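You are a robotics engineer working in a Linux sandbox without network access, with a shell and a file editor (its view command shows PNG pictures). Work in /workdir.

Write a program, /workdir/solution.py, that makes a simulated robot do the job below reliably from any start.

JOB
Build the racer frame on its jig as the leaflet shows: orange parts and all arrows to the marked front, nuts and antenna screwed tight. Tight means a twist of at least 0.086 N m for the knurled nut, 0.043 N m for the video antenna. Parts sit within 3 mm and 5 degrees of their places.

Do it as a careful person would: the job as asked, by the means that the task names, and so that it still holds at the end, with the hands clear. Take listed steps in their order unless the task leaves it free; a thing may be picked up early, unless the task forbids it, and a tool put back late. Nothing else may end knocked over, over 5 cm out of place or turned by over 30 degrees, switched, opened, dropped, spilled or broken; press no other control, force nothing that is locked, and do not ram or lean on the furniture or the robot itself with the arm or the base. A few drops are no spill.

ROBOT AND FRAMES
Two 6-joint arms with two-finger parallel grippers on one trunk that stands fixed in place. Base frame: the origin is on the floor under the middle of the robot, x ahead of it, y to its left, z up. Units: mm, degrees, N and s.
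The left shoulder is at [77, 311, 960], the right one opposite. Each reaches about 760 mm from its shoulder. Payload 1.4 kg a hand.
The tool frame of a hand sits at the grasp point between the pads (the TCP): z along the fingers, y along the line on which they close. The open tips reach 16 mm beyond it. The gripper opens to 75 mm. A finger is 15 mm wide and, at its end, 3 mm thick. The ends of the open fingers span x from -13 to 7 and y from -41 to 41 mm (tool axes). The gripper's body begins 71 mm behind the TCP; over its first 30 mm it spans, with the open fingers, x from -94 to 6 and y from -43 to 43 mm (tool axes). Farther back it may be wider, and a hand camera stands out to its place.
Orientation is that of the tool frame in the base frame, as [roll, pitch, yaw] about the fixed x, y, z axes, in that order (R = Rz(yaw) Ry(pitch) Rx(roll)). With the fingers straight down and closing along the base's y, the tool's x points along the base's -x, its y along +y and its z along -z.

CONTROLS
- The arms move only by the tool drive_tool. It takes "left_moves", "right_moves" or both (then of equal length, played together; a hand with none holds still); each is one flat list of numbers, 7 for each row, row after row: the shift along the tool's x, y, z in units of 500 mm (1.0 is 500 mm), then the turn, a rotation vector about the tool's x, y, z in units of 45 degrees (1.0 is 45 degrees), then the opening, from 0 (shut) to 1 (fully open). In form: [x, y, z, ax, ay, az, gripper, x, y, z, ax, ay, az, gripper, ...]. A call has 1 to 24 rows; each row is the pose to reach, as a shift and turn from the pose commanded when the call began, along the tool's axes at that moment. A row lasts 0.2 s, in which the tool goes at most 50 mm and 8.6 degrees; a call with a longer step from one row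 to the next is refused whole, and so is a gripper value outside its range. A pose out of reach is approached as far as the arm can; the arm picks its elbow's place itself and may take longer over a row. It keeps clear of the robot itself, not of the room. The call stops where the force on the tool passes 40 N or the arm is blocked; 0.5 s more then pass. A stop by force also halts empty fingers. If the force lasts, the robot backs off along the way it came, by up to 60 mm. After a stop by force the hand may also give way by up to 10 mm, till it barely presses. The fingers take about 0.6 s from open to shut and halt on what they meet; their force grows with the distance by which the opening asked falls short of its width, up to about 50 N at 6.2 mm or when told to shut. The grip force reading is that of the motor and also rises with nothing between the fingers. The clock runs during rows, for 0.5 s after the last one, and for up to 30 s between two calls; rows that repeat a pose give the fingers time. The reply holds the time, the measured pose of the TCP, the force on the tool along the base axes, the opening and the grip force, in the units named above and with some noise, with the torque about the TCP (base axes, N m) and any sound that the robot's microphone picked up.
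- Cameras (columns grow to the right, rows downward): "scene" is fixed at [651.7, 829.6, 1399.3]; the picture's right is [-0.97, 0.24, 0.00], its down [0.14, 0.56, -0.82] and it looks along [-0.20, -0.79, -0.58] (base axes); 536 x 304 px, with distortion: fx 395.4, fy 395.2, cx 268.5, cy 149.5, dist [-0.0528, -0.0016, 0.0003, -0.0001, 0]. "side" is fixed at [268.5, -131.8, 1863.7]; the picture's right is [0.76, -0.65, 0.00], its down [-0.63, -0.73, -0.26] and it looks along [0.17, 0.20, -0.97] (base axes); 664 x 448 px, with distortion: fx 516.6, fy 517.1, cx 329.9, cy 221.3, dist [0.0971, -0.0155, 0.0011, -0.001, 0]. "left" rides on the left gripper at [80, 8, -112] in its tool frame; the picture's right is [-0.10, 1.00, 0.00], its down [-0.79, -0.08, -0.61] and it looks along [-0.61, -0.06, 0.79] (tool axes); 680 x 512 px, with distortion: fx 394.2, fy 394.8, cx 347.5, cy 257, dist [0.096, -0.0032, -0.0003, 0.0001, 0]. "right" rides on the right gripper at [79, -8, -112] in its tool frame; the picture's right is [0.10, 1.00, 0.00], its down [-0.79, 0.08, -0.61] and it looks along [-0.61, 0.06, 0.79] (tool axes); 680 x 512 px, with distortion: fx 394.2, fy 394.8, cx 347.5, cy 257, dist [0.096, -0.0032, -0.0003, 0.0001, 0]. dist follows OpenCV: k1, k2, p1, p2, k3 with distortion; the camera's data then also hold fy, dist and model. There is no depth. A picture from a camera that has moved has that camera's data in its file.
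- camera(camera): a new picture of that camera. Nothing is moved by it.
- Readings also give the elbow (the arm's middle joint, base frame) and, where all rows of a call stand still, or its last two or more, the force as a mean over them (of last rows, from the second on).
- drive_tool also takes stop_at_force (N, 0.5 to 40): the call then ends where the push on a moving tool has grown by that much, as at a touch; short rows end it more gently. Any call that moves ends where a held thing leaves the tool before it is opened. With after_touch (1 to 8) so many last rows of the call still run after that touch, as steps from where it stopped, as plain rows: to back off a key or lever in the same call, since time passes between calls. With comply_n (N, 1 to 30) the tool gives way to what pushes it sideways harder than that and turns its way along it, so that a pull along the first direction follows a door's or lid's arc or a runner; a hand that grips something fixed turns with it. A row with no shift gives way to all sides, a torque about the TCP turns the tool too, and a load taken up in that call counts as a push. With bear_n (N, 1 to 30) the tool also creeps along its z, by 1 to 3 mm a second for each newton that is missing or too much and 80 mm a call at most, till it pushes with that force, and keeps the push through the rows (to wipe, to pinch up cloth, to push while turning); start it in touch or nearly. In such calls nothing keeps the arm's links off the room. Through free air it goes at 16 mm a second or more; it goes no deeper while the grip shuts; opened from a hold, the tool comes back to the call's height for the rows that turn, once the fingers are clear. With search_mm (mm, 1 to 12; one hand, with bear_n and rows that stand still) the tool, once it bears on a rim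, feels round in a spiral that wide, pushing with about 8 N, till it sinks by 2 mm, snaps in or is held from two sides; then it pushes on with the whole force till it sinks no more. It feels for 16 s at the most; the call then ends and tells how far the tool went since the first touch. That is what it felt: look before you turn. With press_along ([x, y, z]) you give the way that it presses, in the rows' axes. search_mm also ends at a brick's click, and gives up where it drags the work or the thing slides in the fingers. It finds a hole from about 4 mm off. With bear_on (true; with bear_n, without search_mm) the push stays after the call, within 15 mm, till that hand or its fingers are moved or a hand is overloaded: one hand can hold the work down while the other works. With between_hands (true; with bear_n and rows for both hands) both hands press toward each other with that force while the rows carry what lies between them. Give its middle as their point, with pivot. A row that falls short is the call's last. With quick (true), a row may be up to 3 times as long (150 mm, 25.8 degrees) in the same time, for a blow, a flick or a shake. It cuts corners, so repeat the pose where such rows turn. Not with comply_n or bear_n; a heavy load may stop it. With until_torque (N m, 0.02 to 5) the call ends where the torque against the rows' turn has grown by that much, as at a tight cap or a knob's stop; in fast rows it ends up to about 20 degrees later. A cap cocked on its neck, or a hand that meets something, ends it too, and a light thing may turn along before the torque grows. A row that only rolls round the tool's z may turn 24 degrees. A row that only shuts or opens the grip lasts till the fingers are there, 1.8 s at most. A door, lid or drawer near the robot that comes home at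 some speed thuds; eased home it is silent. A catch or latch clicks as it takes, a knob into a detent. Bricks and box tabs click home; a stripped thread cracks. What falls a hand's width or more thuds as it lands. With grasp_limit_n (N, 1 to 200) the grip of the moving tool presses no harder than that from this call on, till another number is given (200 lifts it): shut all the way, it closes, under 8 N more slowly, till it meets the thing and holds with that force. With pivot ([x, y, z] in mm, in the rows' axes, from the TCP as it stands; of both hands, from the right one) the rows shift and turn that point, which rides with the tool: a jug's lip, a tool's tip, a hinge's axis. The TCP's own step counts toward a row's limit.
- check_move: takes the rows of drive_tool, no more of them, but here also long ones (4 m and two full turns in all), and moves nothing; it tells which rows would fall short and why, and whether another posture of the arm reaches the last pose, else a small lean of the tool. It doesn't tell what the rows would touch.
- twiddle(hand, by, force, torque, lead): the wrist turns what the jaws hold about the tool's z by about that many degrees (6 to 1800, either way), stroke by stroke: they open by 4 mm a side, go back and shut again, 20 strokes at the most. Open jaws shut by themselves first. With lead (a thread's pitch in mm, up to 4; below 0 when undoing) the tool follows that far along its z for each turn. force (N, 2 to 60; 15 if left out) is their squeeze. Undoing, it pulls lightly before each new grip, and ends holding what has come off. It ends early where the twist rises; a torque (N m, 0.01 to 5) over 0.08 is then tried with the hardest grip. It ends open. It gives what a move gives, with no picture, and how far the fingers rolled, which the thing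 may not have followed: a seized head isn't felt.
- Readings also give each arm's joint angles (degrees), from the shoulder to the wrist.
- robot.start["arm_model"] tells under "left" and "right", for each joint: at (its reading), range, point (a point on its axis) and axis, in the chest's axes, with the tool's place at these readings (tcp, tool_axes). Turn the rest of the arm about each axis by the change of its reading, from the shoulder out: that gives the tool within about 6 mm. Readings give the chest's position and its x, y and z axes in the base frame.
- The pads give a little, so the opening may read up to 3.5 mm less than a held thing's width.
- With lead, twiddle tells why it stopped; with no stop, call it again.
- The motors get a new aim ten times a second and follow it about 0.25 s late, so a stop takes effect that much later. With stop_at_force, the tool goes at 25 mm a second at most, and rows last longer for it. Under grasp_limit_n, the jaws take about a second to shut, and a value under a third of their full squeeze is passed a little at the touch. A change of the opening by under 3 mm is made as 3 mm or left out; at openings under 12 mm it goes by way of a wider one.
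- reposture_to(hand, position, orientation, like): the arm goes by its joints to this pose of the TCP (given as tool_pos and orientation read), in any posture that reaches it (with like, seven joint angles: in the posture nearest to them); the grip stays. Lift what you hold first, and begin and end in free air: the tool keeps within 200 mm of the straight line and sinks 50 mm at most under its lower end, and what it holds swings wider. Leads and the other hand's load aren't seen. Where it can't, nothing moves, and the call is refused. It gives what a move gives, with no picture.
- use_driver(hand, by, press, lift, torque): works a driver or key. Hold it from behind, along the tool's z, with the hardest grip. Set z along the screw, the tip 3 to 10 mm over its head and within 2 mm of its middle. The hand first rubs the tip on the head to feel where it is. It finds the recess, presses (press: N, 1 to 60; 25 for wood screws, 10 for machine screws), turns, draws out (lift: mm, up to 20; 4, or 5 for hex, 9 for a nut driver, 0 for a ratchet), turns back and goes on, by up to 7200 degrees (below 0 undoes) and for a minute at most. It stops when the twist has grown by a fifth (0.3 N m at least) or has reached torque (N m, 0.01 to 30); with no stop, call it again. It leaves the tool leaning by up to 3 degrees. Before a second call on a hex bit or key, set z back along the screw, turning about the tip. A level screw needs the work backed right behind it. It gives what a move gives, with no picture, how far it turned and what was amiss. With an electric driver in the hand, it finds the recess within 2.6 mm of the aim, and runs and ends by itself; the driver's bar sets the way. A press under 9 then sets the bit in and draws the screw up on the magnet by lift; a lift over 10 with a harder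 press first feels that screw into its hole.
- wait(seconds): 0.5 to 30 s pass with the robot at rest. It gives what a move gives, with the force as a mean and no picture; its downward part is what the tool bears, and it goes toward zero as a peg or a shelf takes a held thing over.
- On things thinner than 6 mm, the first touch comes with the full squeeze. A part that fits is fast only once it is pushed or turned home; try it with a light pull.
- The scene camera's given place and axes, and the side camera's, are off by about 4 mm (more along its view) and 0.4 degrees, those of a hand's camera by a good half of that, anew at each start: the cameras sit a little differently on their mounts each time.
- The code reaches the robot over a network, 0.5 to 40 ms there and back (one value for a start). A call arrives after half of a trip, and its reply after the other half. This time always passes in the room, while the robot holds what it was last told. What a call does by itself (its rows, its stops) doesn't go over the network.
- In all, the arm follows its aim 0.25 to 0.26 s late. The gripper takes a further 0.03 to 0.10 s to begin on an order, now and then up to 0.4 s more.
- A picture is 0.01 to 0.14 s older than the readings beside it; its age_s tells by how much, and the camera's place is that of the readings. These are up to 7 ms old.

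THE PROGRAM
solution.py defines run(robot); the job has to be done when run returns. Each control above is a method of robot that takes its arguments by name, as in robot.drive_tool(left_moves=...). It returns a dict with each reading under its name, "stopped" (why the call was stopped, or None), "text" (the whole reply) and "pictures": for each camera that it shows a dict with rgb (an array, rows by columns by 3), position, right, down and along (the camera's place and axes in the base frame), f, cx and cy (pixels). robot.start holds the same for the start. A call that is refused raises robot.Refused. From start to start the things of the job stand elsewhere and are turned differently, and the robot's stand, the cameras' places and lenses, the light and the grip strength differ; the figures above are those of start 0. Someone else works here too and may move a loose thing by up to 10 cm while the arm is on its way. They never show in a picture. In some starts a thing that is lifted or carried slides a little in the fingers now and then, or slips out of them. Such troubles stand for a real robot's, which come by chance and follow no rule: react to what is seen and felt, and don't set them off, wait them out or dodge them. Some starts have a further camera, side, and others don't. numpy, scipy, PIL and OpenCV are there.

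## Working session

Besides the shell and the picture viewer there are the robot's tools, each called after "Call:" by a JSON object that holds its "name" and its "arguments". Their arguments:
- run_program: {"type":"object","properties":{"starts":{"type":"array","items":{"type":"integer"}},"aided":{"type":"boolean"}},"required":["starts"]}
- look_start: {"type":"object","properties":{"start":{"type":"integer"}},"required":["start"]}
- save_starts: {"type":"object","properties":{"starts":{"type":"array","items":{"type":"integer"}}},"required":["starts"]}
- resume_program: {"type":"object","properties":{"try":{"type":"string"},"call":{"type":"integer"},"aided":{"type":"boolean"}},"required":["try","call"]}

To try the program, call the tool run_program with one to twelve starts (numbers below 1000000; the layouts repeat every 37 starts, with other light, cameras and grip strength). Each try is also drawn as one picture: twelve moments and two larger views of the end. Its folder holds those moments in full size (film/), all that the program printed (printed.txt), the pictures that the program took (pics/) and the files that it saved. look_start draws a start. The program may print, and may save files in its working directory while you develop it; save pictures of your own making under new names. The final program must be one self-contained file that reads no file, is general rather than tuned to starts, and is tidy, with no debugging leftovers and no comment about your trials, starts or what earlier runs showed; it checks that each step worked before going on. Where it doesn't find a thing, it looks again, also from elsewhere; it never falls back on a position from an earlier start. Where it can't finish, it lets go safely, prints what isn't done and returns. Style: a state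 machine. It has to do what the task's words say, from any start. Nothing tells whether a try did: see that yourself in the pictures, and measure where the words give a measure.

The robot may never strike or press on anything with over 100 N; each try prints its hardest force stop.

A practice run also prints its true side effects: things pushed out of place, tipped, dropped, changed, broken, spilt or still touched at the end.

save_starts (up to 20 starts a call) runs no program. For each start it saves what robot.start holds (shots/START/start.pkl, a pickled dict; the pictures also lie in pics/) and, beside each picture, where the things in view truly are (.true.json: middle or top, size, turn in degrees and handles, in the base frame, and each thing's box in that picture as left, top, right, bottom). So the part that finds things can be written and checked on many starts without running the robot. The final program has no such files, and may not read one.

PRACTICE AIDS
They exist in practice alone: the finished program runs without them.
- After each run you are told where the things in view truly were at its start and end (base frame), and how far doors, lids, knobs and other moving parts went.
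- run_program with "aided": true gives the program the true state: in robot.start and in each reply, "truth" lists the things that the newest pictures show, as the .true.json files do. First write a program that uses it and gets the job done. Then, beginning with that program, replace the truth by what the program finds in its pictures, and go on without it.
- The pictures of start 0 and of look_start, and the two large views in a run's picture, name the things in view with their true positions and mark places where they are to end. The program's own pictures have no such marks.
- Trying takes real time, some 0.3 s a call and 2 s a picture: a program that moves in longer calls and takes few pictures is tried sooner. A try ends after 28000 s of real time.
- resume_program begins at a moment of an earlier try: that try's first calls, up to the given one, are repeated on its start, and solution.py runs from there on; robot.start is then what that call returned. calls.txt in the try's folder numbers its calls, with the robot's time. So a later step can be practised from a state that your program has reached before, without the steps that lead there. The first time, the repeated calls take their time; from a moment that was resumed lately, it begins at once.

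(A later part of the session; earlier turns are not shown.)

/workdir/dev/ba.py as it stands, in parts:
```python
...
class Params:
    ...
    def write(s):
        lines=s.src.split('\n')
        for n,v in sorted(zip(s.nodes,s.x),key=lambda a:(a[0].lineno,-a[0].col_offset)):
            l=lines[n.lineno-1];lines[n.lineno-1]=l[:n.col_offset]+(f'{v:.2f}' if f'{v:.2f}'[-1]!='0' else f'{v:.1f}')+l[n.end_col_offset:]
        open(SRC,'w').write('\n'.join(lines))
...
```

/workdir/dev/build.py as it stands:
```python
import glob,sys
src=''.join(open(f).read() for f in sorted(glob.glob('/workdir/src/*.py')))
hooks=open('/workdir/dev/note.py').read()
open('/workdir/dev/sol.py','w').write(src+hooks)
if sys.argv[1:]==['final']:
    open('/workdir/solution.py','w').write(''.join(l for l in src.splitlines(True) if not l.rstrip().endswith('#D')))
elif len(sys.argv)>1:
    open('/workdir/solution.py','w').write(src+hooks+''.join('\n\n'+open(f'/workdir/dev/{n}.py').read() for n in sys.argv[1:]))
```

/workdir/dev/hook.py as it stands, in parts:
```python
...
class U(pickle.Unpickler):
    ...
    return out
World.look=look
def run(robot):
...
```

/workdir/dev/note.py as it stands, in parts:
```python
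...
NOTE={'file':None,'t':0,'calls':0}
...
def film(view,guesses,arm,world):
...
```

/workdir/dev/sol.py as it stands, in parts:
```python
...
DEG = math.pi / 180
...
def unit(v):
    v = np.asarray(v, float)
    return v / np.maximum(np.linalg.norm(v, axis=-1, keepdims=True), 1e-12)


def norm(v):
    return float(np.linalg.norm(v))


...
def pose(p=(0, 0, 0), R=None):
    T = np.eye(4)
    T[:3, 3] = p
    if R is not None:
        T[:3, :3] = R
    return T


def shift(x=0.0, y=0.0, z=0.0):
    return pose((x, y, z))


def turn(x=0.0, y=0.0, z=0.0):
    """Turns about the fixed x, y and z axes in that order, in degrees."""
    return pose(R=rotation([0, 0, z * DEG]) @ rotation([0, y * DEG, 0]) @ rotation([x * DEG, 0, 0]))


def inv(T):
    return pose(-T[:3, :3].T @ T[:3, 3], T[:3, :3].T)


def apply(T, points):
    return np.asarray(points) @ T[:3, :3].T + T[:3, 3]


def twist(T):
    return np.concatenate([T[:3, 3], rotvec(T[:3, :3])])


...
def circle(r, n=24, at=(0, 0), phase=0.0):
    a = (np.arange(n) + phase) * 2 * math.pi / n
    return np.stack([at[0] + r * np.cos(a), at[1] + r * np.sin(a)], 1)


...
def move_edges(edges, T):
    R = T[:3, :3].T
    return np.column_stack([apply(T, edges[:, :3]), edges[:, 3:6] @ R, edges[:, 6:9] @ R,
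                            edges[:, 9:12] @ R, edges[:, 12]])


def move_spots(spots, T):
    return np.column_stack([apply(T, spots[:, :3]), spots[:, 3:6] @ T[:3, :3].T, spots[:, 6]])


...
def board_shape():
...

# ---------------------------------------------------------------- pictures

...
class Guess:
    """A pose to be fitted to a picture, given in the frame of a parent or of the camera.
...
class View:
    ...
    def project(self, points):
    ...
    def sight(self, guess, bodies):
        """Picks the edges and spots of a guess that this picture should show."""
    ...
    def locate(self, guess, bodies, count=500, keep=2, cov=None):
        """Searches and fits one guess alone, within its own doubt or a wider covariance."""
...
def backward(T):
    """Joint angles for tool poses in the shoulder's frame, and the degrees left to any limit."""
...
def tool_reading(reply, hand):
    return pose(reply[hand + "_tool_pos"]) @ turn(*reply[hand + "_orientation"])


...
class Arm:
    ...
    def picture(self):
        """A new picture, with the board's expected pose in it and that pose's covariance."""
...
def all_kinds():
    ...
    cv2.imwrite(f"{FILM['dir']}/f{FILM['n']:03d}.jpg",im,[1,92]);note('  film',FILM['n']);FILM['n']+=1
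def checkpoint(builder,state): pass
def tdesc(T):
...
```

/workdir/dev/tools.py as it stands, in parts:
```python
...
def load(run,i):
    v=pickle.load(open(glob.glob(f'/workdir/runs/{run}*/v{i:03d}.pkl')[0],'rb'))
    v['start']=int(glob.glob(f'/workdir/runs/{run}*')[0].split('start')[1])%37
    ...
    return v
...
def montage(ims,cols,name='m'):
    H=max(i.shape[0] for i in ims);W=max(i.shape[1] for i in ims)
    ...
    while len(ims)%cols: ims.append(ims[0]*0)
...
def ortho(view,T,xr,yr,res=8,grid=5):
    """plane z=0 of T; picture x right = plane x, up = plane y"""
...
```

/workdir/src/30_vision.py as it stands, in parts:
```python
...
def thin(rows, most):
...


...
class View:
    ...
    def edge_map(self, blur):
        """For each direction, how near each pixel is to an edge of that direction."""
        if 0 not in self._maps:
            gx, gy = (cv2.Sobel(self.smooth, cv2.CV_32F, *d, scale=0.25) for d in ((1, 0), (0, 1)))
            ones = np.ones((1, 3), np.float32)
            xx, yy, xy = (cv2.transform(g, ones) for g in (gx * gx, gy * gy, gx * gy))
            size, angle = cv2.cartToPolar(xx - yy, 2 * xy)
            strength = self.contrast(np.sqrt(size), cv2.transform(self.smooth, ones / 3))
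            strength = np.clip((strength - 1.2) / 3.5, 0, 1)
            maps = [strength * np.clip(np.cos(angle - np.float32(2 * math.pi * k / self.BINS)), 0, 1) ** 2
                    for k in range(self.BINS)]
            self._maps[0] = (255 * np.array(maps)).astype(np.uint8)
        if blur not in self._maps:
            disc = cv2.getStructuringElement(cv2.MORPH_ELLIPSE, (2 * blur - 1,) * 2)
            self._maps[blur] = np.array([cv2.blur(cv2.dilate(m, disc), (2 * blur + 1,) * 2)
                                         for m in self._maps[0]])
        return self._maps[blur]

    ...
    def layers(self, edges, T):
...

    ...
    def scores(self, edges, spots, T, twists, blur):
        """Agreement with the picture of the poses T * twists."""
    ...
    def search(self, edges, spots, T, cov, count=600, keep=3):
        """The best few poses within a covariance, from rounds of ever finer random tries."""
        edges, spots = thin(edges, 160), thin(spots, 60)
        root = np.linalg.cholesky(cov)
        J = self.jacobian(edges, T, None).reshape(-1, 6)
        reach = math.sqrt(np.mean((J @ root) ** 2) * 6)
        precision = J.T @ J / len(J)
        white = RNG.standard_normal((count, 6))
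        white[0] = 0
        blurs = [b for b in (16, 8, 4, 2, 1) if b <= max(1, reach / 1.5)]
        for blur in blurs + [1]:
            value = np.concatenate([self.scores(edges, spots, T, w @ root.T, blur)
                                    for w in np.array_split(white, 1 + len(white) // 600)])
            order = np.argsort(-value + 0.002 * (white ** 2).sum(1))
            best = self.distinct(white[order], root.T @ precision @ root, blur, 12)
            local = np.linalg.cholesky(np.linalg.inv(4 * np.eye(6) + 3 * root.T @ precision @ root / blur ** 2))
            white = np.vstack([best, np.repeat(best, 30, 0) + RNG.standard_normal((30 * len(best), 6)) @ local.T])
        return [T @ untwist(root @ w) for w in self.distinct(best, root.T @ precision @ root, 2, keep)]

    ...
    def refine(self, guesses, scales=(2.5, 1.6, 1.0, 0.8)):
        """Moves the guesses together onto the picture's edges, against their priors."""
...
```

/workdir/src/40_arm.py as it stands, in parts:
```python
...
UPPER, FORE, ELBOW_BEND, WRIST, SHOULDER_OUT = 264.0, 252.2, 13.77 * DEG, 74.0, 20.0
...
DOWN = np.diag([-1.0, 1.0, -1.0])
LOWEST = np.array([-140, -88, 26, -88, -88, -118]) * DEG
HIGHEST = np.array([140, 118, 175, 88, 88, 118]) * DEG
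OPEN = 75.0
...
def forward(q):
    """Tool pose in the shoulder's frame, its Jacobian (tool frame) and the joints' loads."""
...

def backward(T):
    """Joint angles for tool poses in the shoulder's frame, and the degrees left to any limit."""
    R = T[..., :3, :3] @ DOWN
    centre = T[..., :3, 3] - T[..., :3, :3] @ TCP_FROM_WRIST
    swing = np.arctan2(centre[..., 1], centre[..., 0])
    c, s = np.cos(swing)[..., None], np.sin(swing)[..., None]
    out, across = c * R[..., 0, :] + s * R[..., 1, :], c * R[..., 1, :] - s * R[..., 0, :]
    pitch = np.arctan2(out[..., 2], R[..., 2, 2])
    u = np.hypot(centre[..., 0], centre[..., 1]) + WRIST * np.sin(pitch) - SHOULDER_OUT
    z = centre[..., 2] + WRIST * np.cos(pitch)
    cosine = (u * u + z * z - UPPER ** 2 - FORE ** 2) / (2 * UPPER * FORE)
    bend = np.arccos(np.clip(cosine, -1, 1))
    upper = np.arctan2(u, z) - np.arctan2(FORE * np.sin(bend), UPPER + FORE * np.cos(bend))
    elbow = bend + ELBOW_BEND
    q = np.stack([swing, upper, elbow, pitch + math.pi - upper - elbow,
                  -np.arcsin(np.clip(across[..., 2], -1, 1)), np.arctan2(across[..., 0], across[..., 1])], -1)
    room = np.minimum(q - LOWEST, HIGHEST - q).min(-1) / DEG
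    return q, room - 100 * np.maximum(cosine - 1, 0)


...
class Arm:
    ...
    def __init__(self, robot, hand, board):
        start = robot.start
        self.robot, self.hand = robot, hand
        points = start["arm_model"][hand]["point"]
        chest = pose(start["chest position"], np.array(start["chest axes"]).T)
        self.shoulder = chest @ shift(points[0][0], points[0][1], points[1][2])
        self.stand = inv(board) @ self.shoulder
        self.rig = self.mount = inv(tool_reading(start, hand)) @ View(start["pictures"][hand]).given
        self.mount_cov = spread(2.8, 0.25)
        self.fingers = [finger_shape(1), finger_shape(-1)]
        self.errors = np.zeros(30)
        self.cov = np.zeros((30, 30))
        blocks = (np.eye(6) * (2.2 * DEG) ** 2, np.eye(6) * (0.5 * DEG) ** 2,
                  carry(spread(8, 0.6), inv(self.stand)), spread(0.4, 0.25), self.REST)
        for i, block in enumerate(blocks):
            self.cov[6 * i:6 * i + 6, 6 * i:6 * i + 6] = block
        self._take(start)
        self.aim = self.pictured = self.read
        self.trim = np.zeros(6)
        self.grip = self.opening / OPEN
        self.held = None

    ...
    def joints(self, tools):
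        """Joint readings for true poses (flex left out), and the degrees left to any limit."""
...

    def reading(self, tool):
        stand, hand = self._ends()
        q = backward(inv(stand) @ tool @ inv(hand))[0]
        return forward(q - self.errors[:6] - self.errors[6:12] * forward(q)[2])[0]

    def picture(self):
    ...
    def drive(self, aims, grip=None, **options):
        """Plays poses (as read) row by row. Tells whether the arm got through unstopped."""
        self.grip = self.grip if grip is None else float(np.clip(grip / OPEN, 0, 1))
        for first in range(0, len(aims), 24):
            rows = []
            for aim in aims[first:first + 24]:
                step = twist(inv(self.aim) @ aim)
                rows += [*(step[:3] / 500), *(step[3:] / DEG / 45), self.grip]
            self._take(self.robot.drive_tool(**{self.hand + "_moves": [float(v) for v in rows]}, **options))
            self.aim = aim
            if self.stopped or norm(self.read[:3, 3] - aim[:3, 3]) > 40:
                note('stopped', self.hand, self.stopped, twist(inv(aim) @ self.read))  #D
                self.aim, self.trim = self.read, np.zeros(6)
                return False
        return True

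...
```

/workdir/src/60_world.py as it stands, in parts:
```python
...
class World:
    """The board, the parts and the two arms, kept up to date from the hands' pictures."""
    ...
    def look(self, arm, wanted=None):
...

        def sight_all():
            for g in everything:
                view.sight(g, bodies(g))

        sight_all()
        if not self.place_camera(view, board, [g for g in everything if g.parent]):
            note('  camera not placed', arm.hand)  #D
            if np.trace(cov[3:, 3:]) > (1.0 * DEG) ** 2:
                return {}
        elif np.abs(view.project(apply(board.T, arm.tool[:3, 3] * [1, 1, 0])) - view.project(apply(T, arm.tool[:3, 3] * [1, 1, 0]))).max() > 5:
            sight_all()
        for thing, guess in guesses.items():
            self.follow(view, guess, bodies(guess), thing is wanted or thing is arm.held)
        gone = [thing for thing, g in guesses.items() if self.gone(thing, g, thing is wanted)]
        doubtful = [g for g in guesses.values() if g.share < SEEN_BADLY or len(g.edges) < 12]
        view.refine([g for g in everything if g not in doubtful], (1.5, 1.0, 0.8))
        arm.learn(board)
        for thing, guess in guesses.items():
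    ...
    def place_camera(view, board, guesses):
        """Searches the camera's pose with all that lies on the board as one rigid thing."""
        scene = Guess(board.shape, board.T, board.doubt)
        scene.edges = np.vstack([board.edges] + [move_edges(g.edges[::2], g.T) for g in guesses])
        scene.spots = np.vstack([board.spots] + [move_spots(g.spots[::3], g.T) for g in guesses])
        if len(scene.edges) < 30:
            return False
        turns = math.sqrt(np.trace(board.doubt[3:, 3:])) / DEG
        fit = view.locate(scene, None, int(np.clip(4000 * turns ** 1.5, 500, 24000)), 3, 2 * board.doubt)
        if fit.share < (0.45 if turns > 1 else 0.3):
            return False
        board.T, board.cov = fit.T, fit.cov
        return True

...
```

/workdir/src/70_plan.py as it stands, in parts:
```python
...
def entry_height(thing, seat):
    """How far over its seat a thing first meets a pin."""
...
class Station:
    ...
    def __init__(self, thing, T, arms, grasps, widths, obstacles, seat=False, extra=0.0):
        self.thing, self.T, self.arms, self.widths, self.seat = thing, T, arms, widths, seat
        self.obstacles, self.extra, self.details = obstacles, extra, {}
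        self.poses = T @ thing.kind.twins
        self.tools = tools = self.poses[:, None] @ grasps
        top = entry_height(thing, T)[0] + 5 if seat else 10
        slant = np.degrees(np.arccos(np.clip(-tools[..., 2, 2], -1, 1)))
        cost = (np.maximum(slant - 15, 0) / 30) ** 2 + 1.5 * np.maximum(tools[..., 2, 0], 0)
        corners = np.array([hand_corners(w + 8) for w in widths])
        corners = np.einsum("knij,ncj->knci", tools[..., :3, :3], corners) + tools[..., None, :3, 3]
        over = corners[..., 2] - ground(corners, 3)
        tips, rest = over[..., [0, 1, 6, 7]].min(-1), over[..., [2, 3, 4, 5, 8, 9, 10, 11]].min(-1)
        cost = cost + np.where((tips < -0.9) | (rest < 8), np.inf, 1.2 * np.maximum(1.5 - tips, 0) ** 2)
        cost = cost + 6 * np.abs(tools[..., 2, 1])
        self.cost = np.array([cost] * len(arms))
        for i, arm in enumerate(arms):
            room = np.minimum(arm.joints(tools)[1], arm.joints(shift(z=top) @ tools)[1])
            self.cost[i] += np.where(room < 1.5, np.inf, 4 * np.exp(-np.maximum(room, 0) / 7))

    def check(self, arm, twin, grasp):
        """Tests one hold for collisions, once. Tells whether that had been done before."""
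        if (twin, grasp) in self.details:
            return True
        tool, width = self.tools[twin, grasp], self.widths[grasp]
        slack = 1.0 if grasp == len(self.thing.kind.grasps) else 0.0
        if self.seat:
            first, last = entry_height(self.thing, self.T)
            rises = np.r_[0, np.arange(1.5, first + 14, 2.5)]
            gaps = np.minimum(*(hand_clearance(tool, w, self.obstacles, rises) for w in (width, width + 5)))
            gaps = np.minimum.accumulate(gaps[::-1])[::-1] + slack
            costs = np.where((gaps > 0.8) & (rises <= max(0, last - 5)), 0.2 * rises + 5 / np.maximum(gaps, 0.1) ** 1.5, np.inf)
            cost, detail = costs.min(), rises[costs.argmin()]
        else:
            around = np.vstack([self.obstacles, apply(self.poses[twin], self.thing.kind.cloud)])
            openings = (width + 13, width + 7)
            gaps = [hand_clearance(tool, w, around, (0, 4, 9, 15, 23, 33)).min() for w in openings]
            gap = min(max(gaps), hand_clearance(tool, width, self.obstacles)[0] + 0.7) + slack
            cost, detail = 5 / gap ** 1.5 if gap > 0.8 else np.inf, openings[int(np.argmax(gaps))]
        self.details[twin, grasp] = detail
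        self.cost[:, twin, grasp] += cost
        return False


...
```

View /workdir/view/m.png

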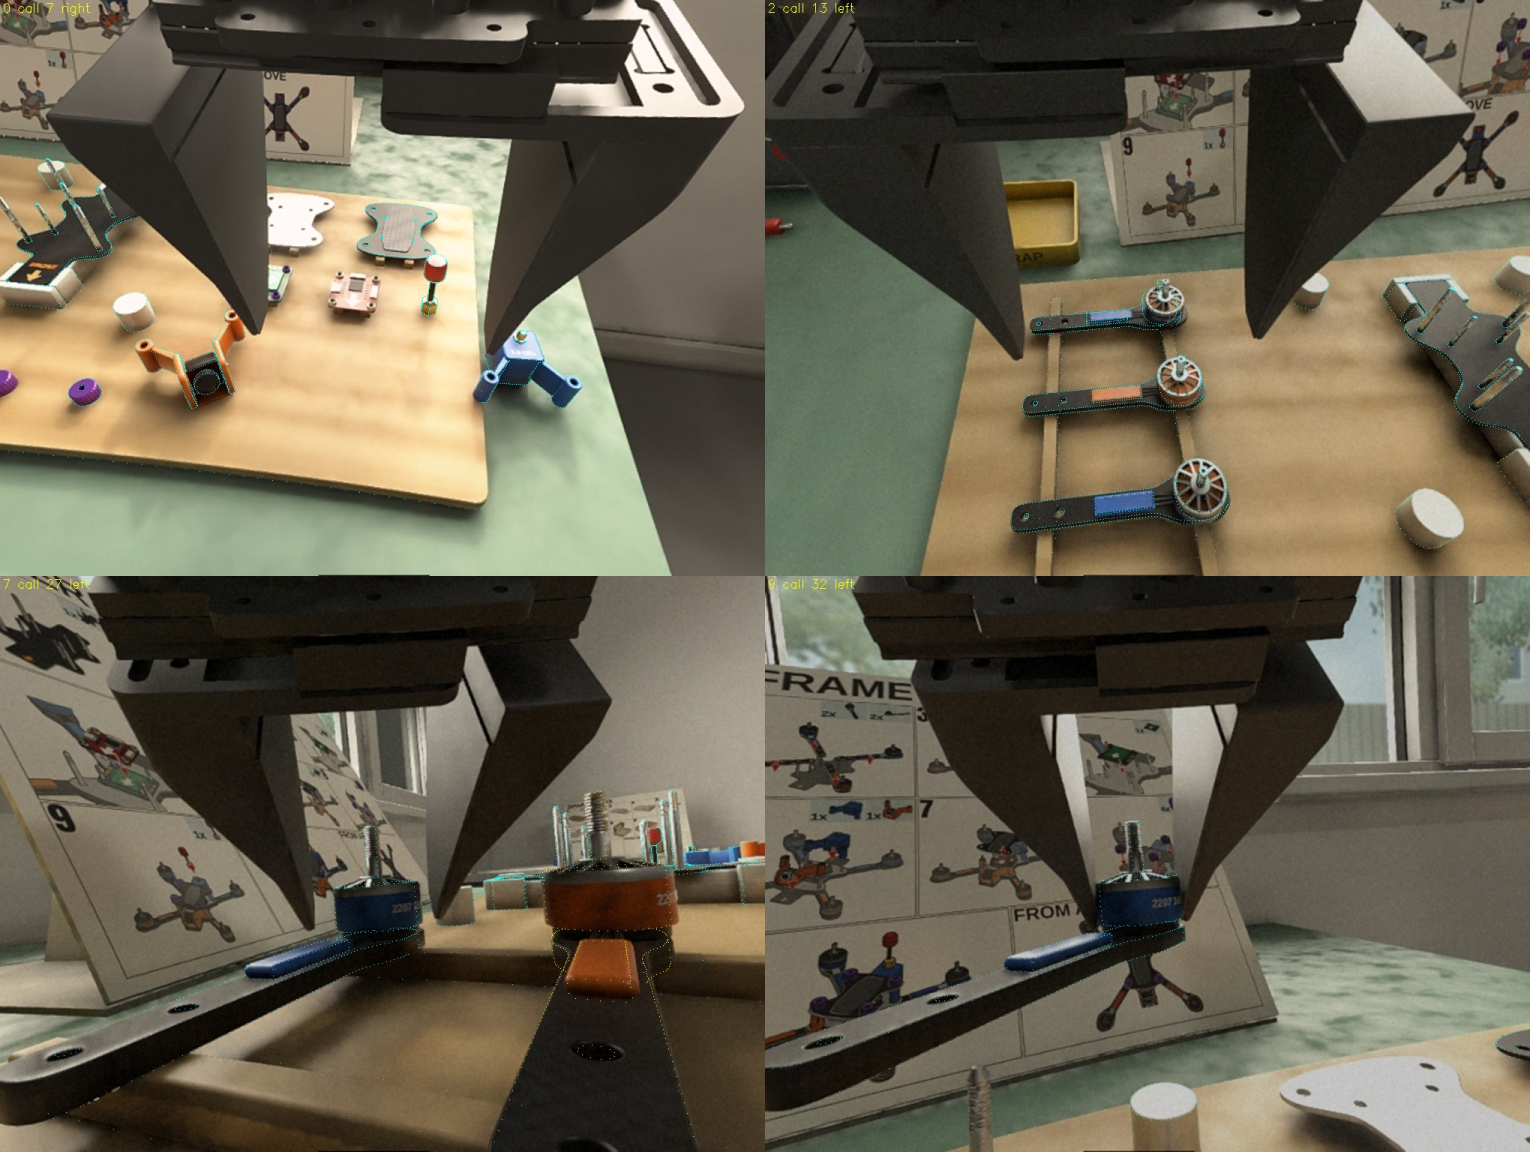

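```bash
cd /workdir && cat > dev/rp.py <<'E'
"""replay of saved looks"""
import sys,glob,pickle,io,zlib,types,os,time
import numpy as np
src=open('/workdir/dev/sol.py').read()+open('/workdir/dev/hook.py').read().replace('World.look=look','').replace('def checkpoint','def _checkpoint')
exec(compile(src,'sol','exec'),globals())
from rect0 import origin
_K=all_kinds()
class NoRobot:
    def camera(s,camera): return {'pictures':{camera:s.pic}}
def rundir(r): return glob.glob(f'/workdir/runs/{r}*')[0]
def load_look(r,n):
    b,pic,truth=pickle.load(open(f'{rundir(r)}/l{n:03d}.pkl','rb'));pic['rgb']=cv2.imdecode(pic['rgb'],1)
    u=U(io.BytesIO(zlib.decompress(b)));u.robot=NoRobot();u.robot.pic=pic;u.robot.truth=truth;u.kinds=_K
    w,arm,wanted=u.load();w.board=board_shape();return w,arm,wanted
def load_ck(r,n):
    u=U(open(f'{rundir(r)}/ck{n:04d}.pkl','rb'));u.robot=NoRobot();u.kinds=_K;return u.load()[0]
E
cd dev && cat > t21.py <<'E'
from rp import *
for n in (7,8,9,10):
    w,arm,_=load_look('010_start0',n)
    print(backward(arm.read)[0]/DEG,backward(arm.read)[1],backward(arm.aim)[0]/DEG,arm.errors[:12]/DEG,np.linalg.norm(arm.read[:3,3]),np.linalg.norm(arm.read[:3,3]-[17,11,0]))
st=pickle.load(open('/workdir/shots/0/start.pkl','rb'));print(st['arm_model']['left'])
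E
python3 t21.py; ls -la ../runs/010_start0 | head -30
```

```text
[  2.61  62.87  66.9   13.23 -45.31 -44.95] 40.896240054593655 [  2.69  63.14  67.02  13.2  -45.24 -45.19] [ 0.57 -0.89 -0.56  4.22  1.09 -2.02  0.    0.05  0.06  0.55 -0.16  0.  ] 619.330073886768 604.5604305633883
[  2.56  61.25  66.91  16.44 -45.28 -45.07] 40.91424289971003 [  2.72  60.59  66.26  16.9  -45.38 -45.18] [ 0.57 -0.84 -0.83  4.2   1.08 -2.02  0.    0.04  0.12  0.52 -0.15  0.  ] 611.0179589394315 596.2188164163464
[-33.49  75.7   28.74  21.51  14.76  15.4 ] 2.7387473899428603 [-33.61  75.12  29.9   20.6   15.11  15.4 ] [ 0.55 -0.61 -1.19  4.11  1.16 -2.05  0.    0.02  0.21  0.43 -0.06  0.  ] 705.1826354533222 696.604707368026
[-33.81  68.93  34.59  20.57  15.41  15.57] 8.593037412919323 [-33.81  68.93  34.59  20.57  15.41  15.57] [ 0.5   0.04 -2.43  4.13  1.15 -1.98  0.    0.02  0.35  0.55 -0.14  0.  ] 695.9712847827115 687.3832651327045
{'at': [-33.95, 4.63, 0.0, 101.19, 73.6, 90.66, -34.02], 'range': [[-148.0, 173.0], [-88.0, 118.0], [0.0, 0.0], [2.0, 175.0], [-88.0, 88.0], [2.0, 178.0], [-118.0, 118.0]], 'point': [[60.0, 300.0, -40.9], [76.6, 311.1, 0.0], [76.6, 311.1, 0.0], [94.3, 323.1, 263.1], [303.4, 463.9, 254.1], [336.8, 486.4, 180.5], [304.1, 464.8, 144.8]], 'axis': [[0.0, 0.0, -1.0], [-0.5585, 0.8295, 0.0], [0.0, 0.0, 0.0], [-0.5585, 0.8295, 0.0], [-0.5585, 0.8295, 0.0], [0.8294, 0.5585, 0.0101], [-0.002, -0.0151, 0.9999]], 'slides': [False, False, False, False, False, False, False], 'tcp': [260.3, 466.9, 13.7], 'tool_axes': [[-1.0, 0.0011, -0.0019], [0.0011, 0.9999, 0.0151], [0.002, 0.0151, -0.9999]]}
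total 15196
drwxr-xr-x  4 agent agent    4096 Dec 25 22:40 .
drwxr-xr-x 15 agent agent    4096 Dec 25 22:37 ..
-rw-r--r--  1 agent agent     734 Jan  1  1970 calls.txt
-rw-r--r--  1 agent agent 1031205 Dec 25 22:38 ck0015.pkl
-rw-r--r--  1 agent agent 1031857 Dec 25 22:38 ck0018.pkl
-rw-r--r--  1 agent agent 1031728 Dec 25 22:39 ck0030.pkl
-rw-r--r--  1 agent agent 1031551 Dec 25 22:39 ck0038.pkl
-rw-r--r--  1 agent agent  135071 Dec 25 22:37 f000.jpg
-rw-r--r--  1 agent agent  166166 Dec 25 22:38 f001.jpg
-rw-r--r--  1 agent agent  163542 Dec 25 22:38 f002.jpg
-rw-r--r--  1 agent agent  175805 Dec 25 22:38 f003.jpg
-rw-r--r--  1 agent agent  156882 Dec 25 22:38 f004.jpg
-rw-r--r--  1 agent agent  174616 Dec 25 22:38 f005.jpg
-rw-r--r--  1 agent agent  171556 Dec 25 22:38 f006.jpg
-rw-r--r--  1 agent agent  166167 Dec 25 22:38 f007.jpg
-rw-r--r--  1 agent agent  167019 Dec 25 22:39 f008.jpg
-rw-r--r--  1 agent agent  156547 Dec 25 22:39 f009.jpg
-rw-r--r--  1 agent agent  160138 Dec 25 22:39 f010.jpg
drwxr-xr-x  2 agent agent    4096 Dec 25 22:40 film
-rw-r--r--  1 agent agent 1447074 Jan  1  1970 film.png
-rw-r--r--  1 agent agent  614654 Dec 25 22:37 l000.pkl
-rw-r--r--  1 agent agent  730221 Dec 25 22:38 l001.pkl
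-rw-r--r--  1 agent agent  723848 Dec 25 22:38 l002.pkl
-rw-r--r--  1 agent agent  733597 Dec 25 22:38 l003.pkl
-rw-r--r--  1 agent agent  730060 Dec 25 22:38 l004.pkl
-rw-r--r--  1 agent agent  755454 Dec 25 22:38 l005.pkl
-rw-r--r--  1 agent agent  744439 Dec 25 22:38 l006.pkl
-rw-r--r--  1 agent agent  737715 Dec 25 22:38 l007.pkl
-rw-r--r--  1 agent agent  730573 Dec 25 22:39 l008.pkl
```

```bash
cd /workdir && cat > dev/x_reach.py <<'E'
def run(robot):
    h='left';S=pose([0.2,-0.1,960])@turn(z=0.023)@shift(60,300,0)
    def q(r): return backward(inv(S)@tool_reading(r,h))[0]/DEG
    def txt(r): return ' | '.join(l for l in r['text'].split('\n') if not l.startswith(('left_','right_','chest','t:')))[:300]
    r=robot.wait(seconds=.5);print(q(r),r['left_joint angles']);T0=tool_reading(r,h);g=0.0
    out=T0[:3,:3].T@unit((T0[:3,3]-S[:3,3])*[1,1,0])
    for mm in (1,2,3,4,6,9): print(mm,backward(inv(S)@T0@pose(out*mm))[0][2]/DEG,txt(robot.check_move(left_moves=[*map(float,out*mm/500),0,0,0,g])))
    for mm in (-10,5,5,2,2,2,2,2,-10,-10,10):
        r=robot.drive_tool(left_moves=[*map(float,out*mm/500),0,0,0,g]*2);print(mm,q(r),(inv(T0)@tool_reading(r,h))[:3,3]@out,tool_reading(r,h)[2,3]-T0[2,3],txt(r))
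E
python3 dev/build.py x_reach
```

```text
(no output)
```

Call:
{"name": "resume_program", "arguments": {"try": "010_start0", "call": 32}}

```text
start 0: the program ran to its end; ended at 69 s after 18 calls; force stops 0; side effects: fr arm3 is still touched; picture: runs/011_start0/film.png
truly, at the start (base frame, mm): orange motor arm middle [462.0, 262.0, 769.0], turned -90.0 degrees; orange motor arm middle [590.0, 262.0, 769.0], turned -90.0 degrees; blue motor arm middle [526.0, 262.0, 769.0], turned -90.0 degrees; blue motor arm middle [654.0, 262.0, 769.0], turned -90.0 degrees; arm clamp middle [643.0, -138.0, 750.0], turned -90.0 degrees; speed controller middle [553.0, -138.0, 752.0], turned 0.0 degrees; flight controller middle [553.0, -214.0, 752.0], turned -90.0 degrees; camera cage middle [466.0, -124.0, 756.0], turned -54.0 degrees; tail mount middle [501.0, -339.0, 751.0], turned -81.0 degrees; top plate middle [643.0, -242.0, 751.0], turned -90.0 degrees; knurled nut middle [443.0, 106.0, 746.0], turned -90.0 degrees; knurled nut middle [443.0, 52.0, 746.0], turned -90.0 degrees; knurled nut middle [443.0, -2.0, 746.0], turned -90.0 degrees; knurled nut middle [443.0, -56.0, 746.0], turned -90.0 degrees; video antenna middle [553.0, -275.0, 768.0], turned -90.0 degrees
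truly, at the end (base frame, mm): orange motor arm middle [462.0, 262.0, 769.0], turned -90.0 degrees; orange motor arm middle [590.0, 262.0, 769.0], turned -90.0 degrees; blue motor arm middle [526.0, 262.0, 769.0], turned -90.0 degrees; blue motor arm middle [633.0, -21.0, 835.0], turned -45.0 degrees; arm clamp middle [643.0, -138.0, 750.0], turned -90.0 degrees; speed controller middle [553.0, -138.0, 752.0], turned 0.0 degrees; flight controller middle [553.0, -214.0, 752.0], turned -90.0 degrees; camera cage middle [466.0, -124.0, 756.0], turned -54.0 degrees; tail mount middle [501.0, -339.0, 751.0], turned -81.0 degrees; top plate middle [643.0, -242.0, 751.0], turned -90.0 degrees; knurled nut middle [443.0, 106.0, 746.0], turned -90.0 degrees; knurled nut middle [443.0, 52.0, 746.0], turned -90.0 degrees; knurled nut middle [443.0, -2.0, 746.0], turned -90.0 degrees; knurled nut middle [443.0, -56.0, 746.0], turned -90.0 degrees; video antenna middle [553.0, -275.0, 768.0], turned -90.0 degrees; bottom plate middle [588.0, 26.0, 781.0], turned -90.0 degrees
[-33.51  75.66  28.83  21.47  14.78  15.41] [33.5, 75.8, 0.0, 28.5, 21.6, 104.8, 15.4]
1 27.042019816811198 every row is in reach
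2 24.977260850281922 every row is in reach
3 22.435426058807874 every row is in reach
4 18.730565707885418 every row is in reach
6 13.77 every row is in reach
9 13.77 left hand would fall short: row 1 (row 1: the arm is stretched; short by 4.0 mm and 0.0 degrees; no clear posture reaches the last pose from here; it does with the tool turned by [-7.0, -29.0, 2.0] degrees about the base axes)
-10 [-33.63  70.92  40.24  16.19  14.97  15.51] -12.622508084497985 -12.299999999999955 left joints allow a turn about the tool's z of: [130.0, -100.0]
5 [-33.6   71.5   37.09  17.19  14.97  15.5 ] -5.762544553539895 0.900000000000091 left joints allow a turn about the tool's z of: [130.0, -100.0]
5 [-33.58  74.8   31.45  20.54  15.    15.52] -3.807310782474249 -6.2999999999999545 left joints allow a turn about the tool's z of: [130.0, -100.0]
2 [-33.57  76.08  28.15  21.75  14.91  15.51] 0.3941568362397994 -0.7999999999999545 left joints allow a turn about the tool's z of: [20.0, -100.0]
2 [-33.56  78.36  24.32  23.96  14.9   15.52] 0.6515012743341725 -6.199999999999932 left joints allow a turn about the tool's z of: [0.0, -100.0]
2 [-33.58  80.98  22.99  26.48  14.99  15.49] -9.157958245450875 -34.19999999999993 left joints allow a turn about the tool's z of: [0.0, -100.0]
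2 [-33.57  81.41  22.05  27.08  14.96  15.52] -9.157958245450875 -34.19999999999993 left joints allow a turn about the tool's z of: [0.0, -100.0]
2 [-33.57  81.41  22.07  27.06  14.96  15.52] -9.15795824545083 -34.299999999999955 left hand out of reach, approached as far as the arm can: row 1 (row 1: the arm is stretched; short by 5.0 mm and 0.0 degrees) | left joints allow a turn about the tool's z of: [0.0, -100.0]
-10 [-33.63  72.78  36.57  17.67  14.96  15.4 ] -8.07791454832466 -11.599999999999909 left joints allow a turn about the tool's z of: [130.0, -100.0]
-10 [-33.63  67.65  45.78  12.35  14.92  15.41] -14.646148054636276 -3.599999999999909 left joints allow a turn about the tool's z of: [130.0, -100.0]
10 [-33.56  71.31  37.8   16.22  14.93  15.38] -4.939115346444687 0.7000000000000455 left joints allow a turn about the tool's z of: [130.0, -100.0]
```

```bash
cd /workdir && ls runs/010_start0/pics | head -12; cd dev && cat > t22.py <<'E'
from rp import *
import json
def pic(path):
    d=json.load(open(path+'.json'));d['rgb']=cv2.imread(path+'.png')[...,::-1];return d
w,arm,_=load_look('010_start0',0)
print(json.load(open(glob.glob('/workdir/runs/010_start0/pics/*right.json')[1])))
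ims=[]
for f in sorted(glob.glob('/workdir/runs/010_start0/pics/*right.json'))[1:3]:
    w,arm,_=load_look('010_start0',0);arm.robot.pic=pic(f[:-5])
    view,T,cov=arm.picture();board=Guess(w.board,T,cov);g=Guess(w.frame.kind.shape,np.eye(4),w.frame.cov,board)
    view.sight(board,[]);view.sight(g,[])
    scene = Guess(board.shape, board.T, board.doubt)
    scene.edges = np.vstack([board.edges] + [move_edges(g.edges[::2], g.T)]);scene.spots = np.vstack([board.spots] + [move_spots(g.spots[::3], g.T)])
    turns = math.sqrt(np.trace(board.doubt[3:, 3:])) / DEG;print(turns,len(scene.edges))
    for k in range(4):
        t=time.time();fit = view.locate(scene, None, 24000, 3, 2 * board.doubt);print(fit.share,fit.tint,time.time()-t,twist(inv(T)@fit.T))
    im=view.rgb[...,::-1].copy()
    for TT,c in ((T,(0,0,255)),(fit.T,(255,255,0))):
        for u,v in view.project(apply(TT,scene.edges[:,:3])).astype(int): cv2.circle(im,(u,v),1,c,-1)
    ims.append(im[::-1,::-1])
cv2.imwrite('/workdir/view/m.png',np.hstack(ims))
E
python3 t22.py
```

```text
000_left.json
000_left.png
000_right.json
000_right.png
000_scene.json
000_scene.png
000_side.json
000_side.png
004_right.json
004_right.png
006_right.json
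006_right.png
{'position': [309.7, -254.5, 1011.3], 'right': [-0.107, 0.9942, -0.0098], 'down': [0.7289, 0.0852, 0.6793], 'along': [0.6762, 0.0655, -0.7338], 'f': 394.2, 'cx': 347.5, 'cy': 257.0, 'fy': 394.8, 'dist': [0.096, -0.0032, -0.0003, 0.0001, 0], 'model': 'radial', 'age_s': 0.033}
8.679552090692596 959
0.2669341853283752 0.8096182346343994 0.4398949146270752 [ 55.77  39.54 141.64   0.12  -0.22   0.13]
0.25741638395020067 0.8330027461051941 0.3311028480529785 [77.5  20.35 82.71  0.17 -0.15 -0.04]
0.25562568505600086 0.8385183215141296 0.32529687881469727 [73.98 19.43 81.82  0.13 -0.24 -0.05]
0.28020904891711096 0.8260562419891357 0.3244307041168213 [67.69 19.74 82.47  0.15 -0.19 -0.04]
8.488274033645919 357
0.250013991563203 0.709601104259491 0.3964681625366211 [ -8.3   90.44 -31.91   0.03  -0.04   0.13]
0.26593496982169906 0.7106322050094604 0.33002400398254395 [ -7.63  91.35 -32.11   0.02  -0.03   0.12]
0.36112386777403804 0.71600741147995 0.32860755920410156 [ 77.54 -30.41 135.16   0.    -0.29   0.02]
0.3736895694463229 0.6877450346946716 0.3325188159942627 [100.   -16.36 126.91   0.02  -0.33   0.04]
```

View /workdir/view/m.png

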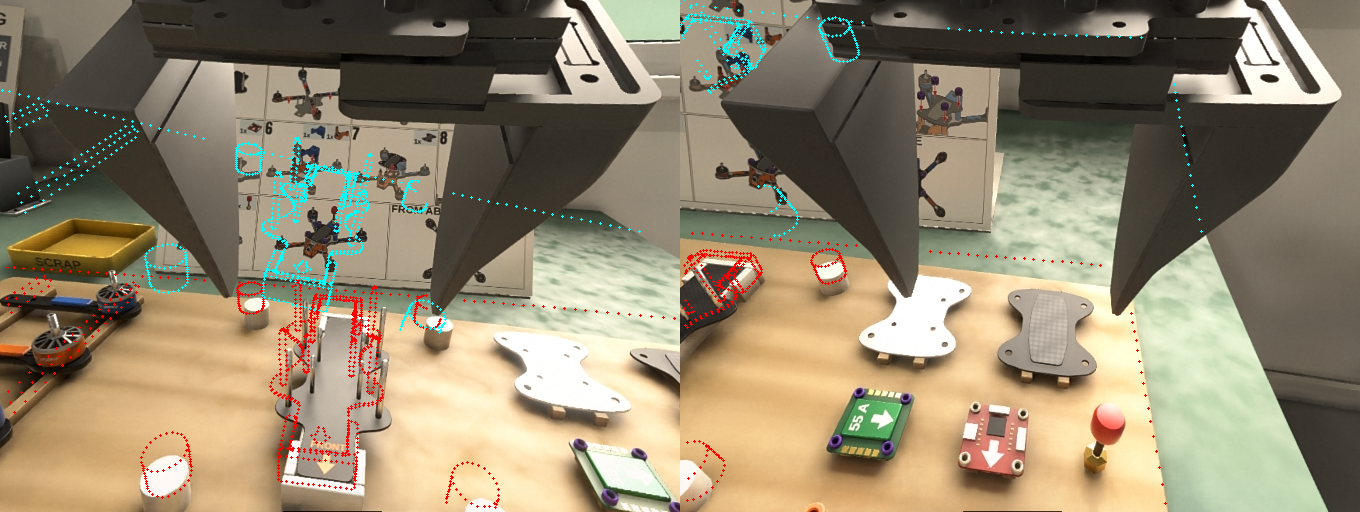

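```bash
cd /workdir && python3 - <<'E'
s=open('src/30_vision.py').read()
s=s.replace('''            self._maps[blur] = np.array([cv2.blur(cv2.dilate(m, disc), (2 * blur + 1,) * 2)
                                         for m in self._maps[0]])
''','''            maps = np.array([cv2.blur(cv2.dilate(m, disc), (2 * blur + 1,) * 2) for m in self._maps[0]])
            if blur > 4:
                maps = np.clip(maps - np.float32(0.7) * maps.mean(0, dtype=np.float32), 0, 255).astype(np.uint8)
            self._maps[blur] = maps
''')
s=s.replace('''        """For each direction, how near each pixel is to an edge of that direction."""''','''        """For each direction, how near each pixel is to such an edge; clutter counts less from afar."""''')
s=s.replace('''        edges, spots = thin(edges, 160), thin(spots, 60)
        root = np.linalg.cholesky(cov)
''','''        cells = np.column_stack([self.project(apply(T, edges[:, :3])) // 9, self.layers(edges, T) // 2])
        sparse = thin(edges[np.sort(np.unique(cells, axis=0, return_index=True)[1])], 160)
        edges, spots = thin(edges, 160), thin(spots, 60)
        root = np.linalg.cholesky(cov)
''')
s=s.replace("self.scores(edges, spots, T, w @ root.T, blur)\n","self.scores(sparse if blur > 4 else edges, spots, T, w @ root.T, blur)\n")
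open('src/30_vision.py','w').write(s)
s=open('src/60_world.py').read()
old=s[s.index("        fit = view.locate(scene, None, int(np.clip(4000"):s.index("        board.T, board.cov = fit.T, fit.cov")]
new='''        fit = None
        for widen in (1, 0.2, 2.5):
            other = view.locate(scene, None, int(np.clip(4000 * turns ** 1.5, 500, 16000)), 3, 1.6 * widen * board.doubt)
            fit = other if fit is None or other.share > fit.share else fit
            if fit.share > 0.62:
                break
        if fit.share < (0.5 if turns > 1 else 0.3):
            return False
'''
s=s.replace(old,new)
s=s.replace('''> (1.0 * DEG) ** 2:
                return {}''','''> (1.0 * DEG) ** 2:
                film(view, everything, arm, self)  #D
                return {}''')
open('src/60_world.py','w').write(s)
s=open('src/40_arm.py').read()
s=s.replace("self.grip = self.opening / OPEN\n","self.grip = min(1.0, self.opening / OPEN)\n")
s=s.replace("LOWEST = np.array([-140, -88, 26,","LOWEST = np.array([-140, -88, 30,")
s=s.replace('''def backward(T):
    """Joint angles for tool poses in the shoulder's frame, and the degrees left to any limit."""''','''def backward(T, least_bend=0.0):
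    """Joint angles for tool poses in the shoulder's frame, and the degrees left to any limit."""''')
s=s.replace("bend = np.arccos(np.clip(cosine, -1, 1))","bend = np.arccos(np.clip(cosine, -1, math.cos(least_bend)))")
s=s.replace('''        return forward(q - self.errors[:6] - self.errors[6:12] * forward(q)[2])[0]
''','''        read = forward(q - self.errors[:6] - self.errors[6:12] * forward(q)[2])[0]
        return forward(backward(read, LOWEST[2] - ELBOW_BEND - DEG)[0])[0]
''')
s=s.replace("            self.aim = aim\n","            trace(self, aims[first:first + 24])  #D\n            self.aim = aim\n")
open('src/40_arm.py','w').write(s)
s=open('src/70_plan.py').read()
s=s.replace('''            room = np.minimum(arm.joints(tools)[1], arm.joints(shift(z=top) @ tools)[1])
''','''            room = np.inf
            for height in (0, top):
                q, left = arm.joints(shift(z=height) @ tools)
                room = np.minimum(room, np.minimum(left, 0.7 * (q[..., 2] / DEG - 35) + self.slack * 3))
''')
s=s.replace('''        top = entry_height(thing, T)[0] + 5 if seat else 10
''','''        self.slack = 1.0 * (np.arange(len(grasps)) >= len(thing.kind.grasps))
        top = entry_height(thing, T)[0] + 5 if seat else 10
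''')
s=s.replace('''        slack = 1.0 if grasp == len(self.thing.kind.grasps) else 0.0
''','''        slack = self.slack[grasp]
''')
s=s.replace("1.5 * np.maximum(tools[..., 2, 0], 0)\n","1.5 * np.maximum(tools[..., 2, 0], 0)\n        cost = cost + seat * 0.5 * np.maximum(slant - 44, 0)\n")
open('src/70_plan.py','w').write(s)
E
cat >> dev/note.py <<'E'
def trace(arm,aims): pass
E
cat >> dev/hook.py <<'E'
def trace(arm,aims):
    with open('trace.txt','a') as f: f.write(json.dumps([NOTE['calls'],arm.hand,[backward(a)[0].round(6).tolist() for a in [arm.aim]+list(aims)],backward(arm.read)[0].round(6).tolist(),arm.force.tolist(),arm.torque.tolist(),NOTE['t'],arm.held is not None])+'\n')
E
python3 dev/build.py; cd dev; cat > t23.py <<'E'
from rp import *
import json
NOTE['print']=0
def pic(path):
    d=json.load(open(path+'.json'));d['rgb']=cv2.imread(path+'.png')[...,::-1];return d
all_kinds=lambda:_K
from rp import _K
import rp;rp.all_kinds=all_kinds
for run in ('010_start0','006_start21','007_start16','007_start24','007_start27','007_start34','008_start2'):
    s=int(run.split('start')[1]);r=NoRobot();r.start=pickle.load(open(f'/workdir/shots/{s}/start.pkl','rb'));w=World(r);out=[]
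    st=[(a.errors.copy(),a.cov.copy()) for a in w.arms]
    fs=[f for f in sorted(glob.glob(f'/workdir/runs/{run}/pics/*.json')) if 'left' in f or 'right' in f][2:14]
    for f in fs:
        i=int('right' in f);arm=w.arms[i];r.pic=pic(f[:-5]);arm.errors,arm.cov=st[i][0].copy(),st[i][1].copy();arm.mount_cov=None
        view,T,cov=arm.picture();board=Guess(w.board,T,cov);g=Guess(w.frame.kind.shape,np.eye(4),w.frame.cov,board)
        view.sight(board,[]);view.sight(g,[]);t=time.time();ok=w.place_camera(view,board,[g]);sh=0
        if ok: view.sight(board,[]);view.sight(g,[]);view.refine([board,g]);sh=board.share
        out.append(f'{int(inv(T)[2,3])}:{sh:.2f}/{time.time()-t:.1f}')
    print(run,*out)
E
python3 t23.py
```

```text
010_start0 212:0.83/0.6 252:0.86/0.6 267:0.90/0.3 228:0.83/0.3 264:0.76/0.4 268:0.80/0.3 122:0.00/0.8 71:0.00/0.8 50:0.45/0.8 33:0.00/0.8 46:0.34/0.8 102:0.91/0.3
006_start21 228:0.96/0.3 178:0.00/0.0 173:0.00/0.8 178:0.82/0.3 169:0.94/0.3 170:0.00/0.0 148:0.00/0.8 172:0.89/0.2 168:0.93/0.2 172:0.98/0.2 187:0.00/0.0 147:0.80/0.3
007_start16 202:0.76/0.3 196:0.81/0.4 202:0.77/0.4 179:0.80/0.4 156:0.00/0.9 160:0.85/0.4 114:0.00/0.9 141:0.77/0.4 129:0.00/0.9 243:0.80/0.4 290:0.81/0.4 189:0.83/0.4
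007_start24 190:0.83/0.4 155:0.77/0.3 163:0.75/0.4 118:0.74/0.4 146:0.76/0.4 133:0.81/0.4 247:0.85/0.4 295:0.79/0.4 207:0.80/0.4 202:0.77/0.4 209:0.80/0.4 186:0.84/0.4
007_start27 191:0.78/0.4 158:0.79/0.4 165:0.83/0.4 120:0.00/0.9 149:0.80/0.4 135:0.79/0.6 250:0.81/0.4 296:0.81/0.4 207:0.81/0.4 205:0.76/0.4 213:0.77/0.4 187:0.80/0.4
007_start34 249:0.83/0.4 201:0.84/0.4 196:0.80/0.4 204:0.78/0.4 183:0.83/0.4 158:0.80/0.4 160:0.87/0.4 116:0.72/0.4 144:0.75/0.4 130:0.78/0.4 247:0.79/0.4 292:0.80/0.4
008_start2
```

```bash
cd /workdir/dev; cat > t24.py <<'E'
from rp import *
import json,rp
from tools import ortho,montage
NOTE['print']=0
def pic(path):
    d=json.load(open(path+'.json'));d['rgb']=cv2.imread(path+'.png')[...,::-1];return d
rp.all_kinds=lambda:rp._K
ims=[]
for run,k in (('010_start0',1),('007_start24',10),('007_start34',11),('007_start27',8)):
    s=int(run.split('start')[1]);r=NoRobot();r.start=pickle.load(open(f'/workdir/shots/{s}/start.pkl','rb'));w=World(r)
    fs=[f for f in sorted(glob.glob(f'/workdir/runs/{run}/pics/*.json')) if 'left' in f or 'right' in f][2:]
    f=fs[k];arm=w.arms[int('right' in f)];r.pic=pic(f[:-5])
    view,T,cov=arm.picture();board=Guess(w.board,T,cov);g=Guess(w.frame.kind.shape,np.eye(4),w.frame.cov,board)
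    view.sight(board,[]);view.sight(g,[]);ok=w.place_camera(view,board,[g]);view.sight(board,[]);view.sight(g,[]);view.refine([board,g]);print(ok,inv(board.T)[:3,3])
    ims.append(ortho(view,board.T@shift(z=7.5),(-70,115),(-320,-120),4,10))
montage(ims,2)
E
python3 t24.py
```

```text
True [-148.83 -253.88  253.6 ]
True [  4.8   45.95 201.25]
True [-156.13  -63.72  294.03]
True [-55.28  53.86 205.29]
```

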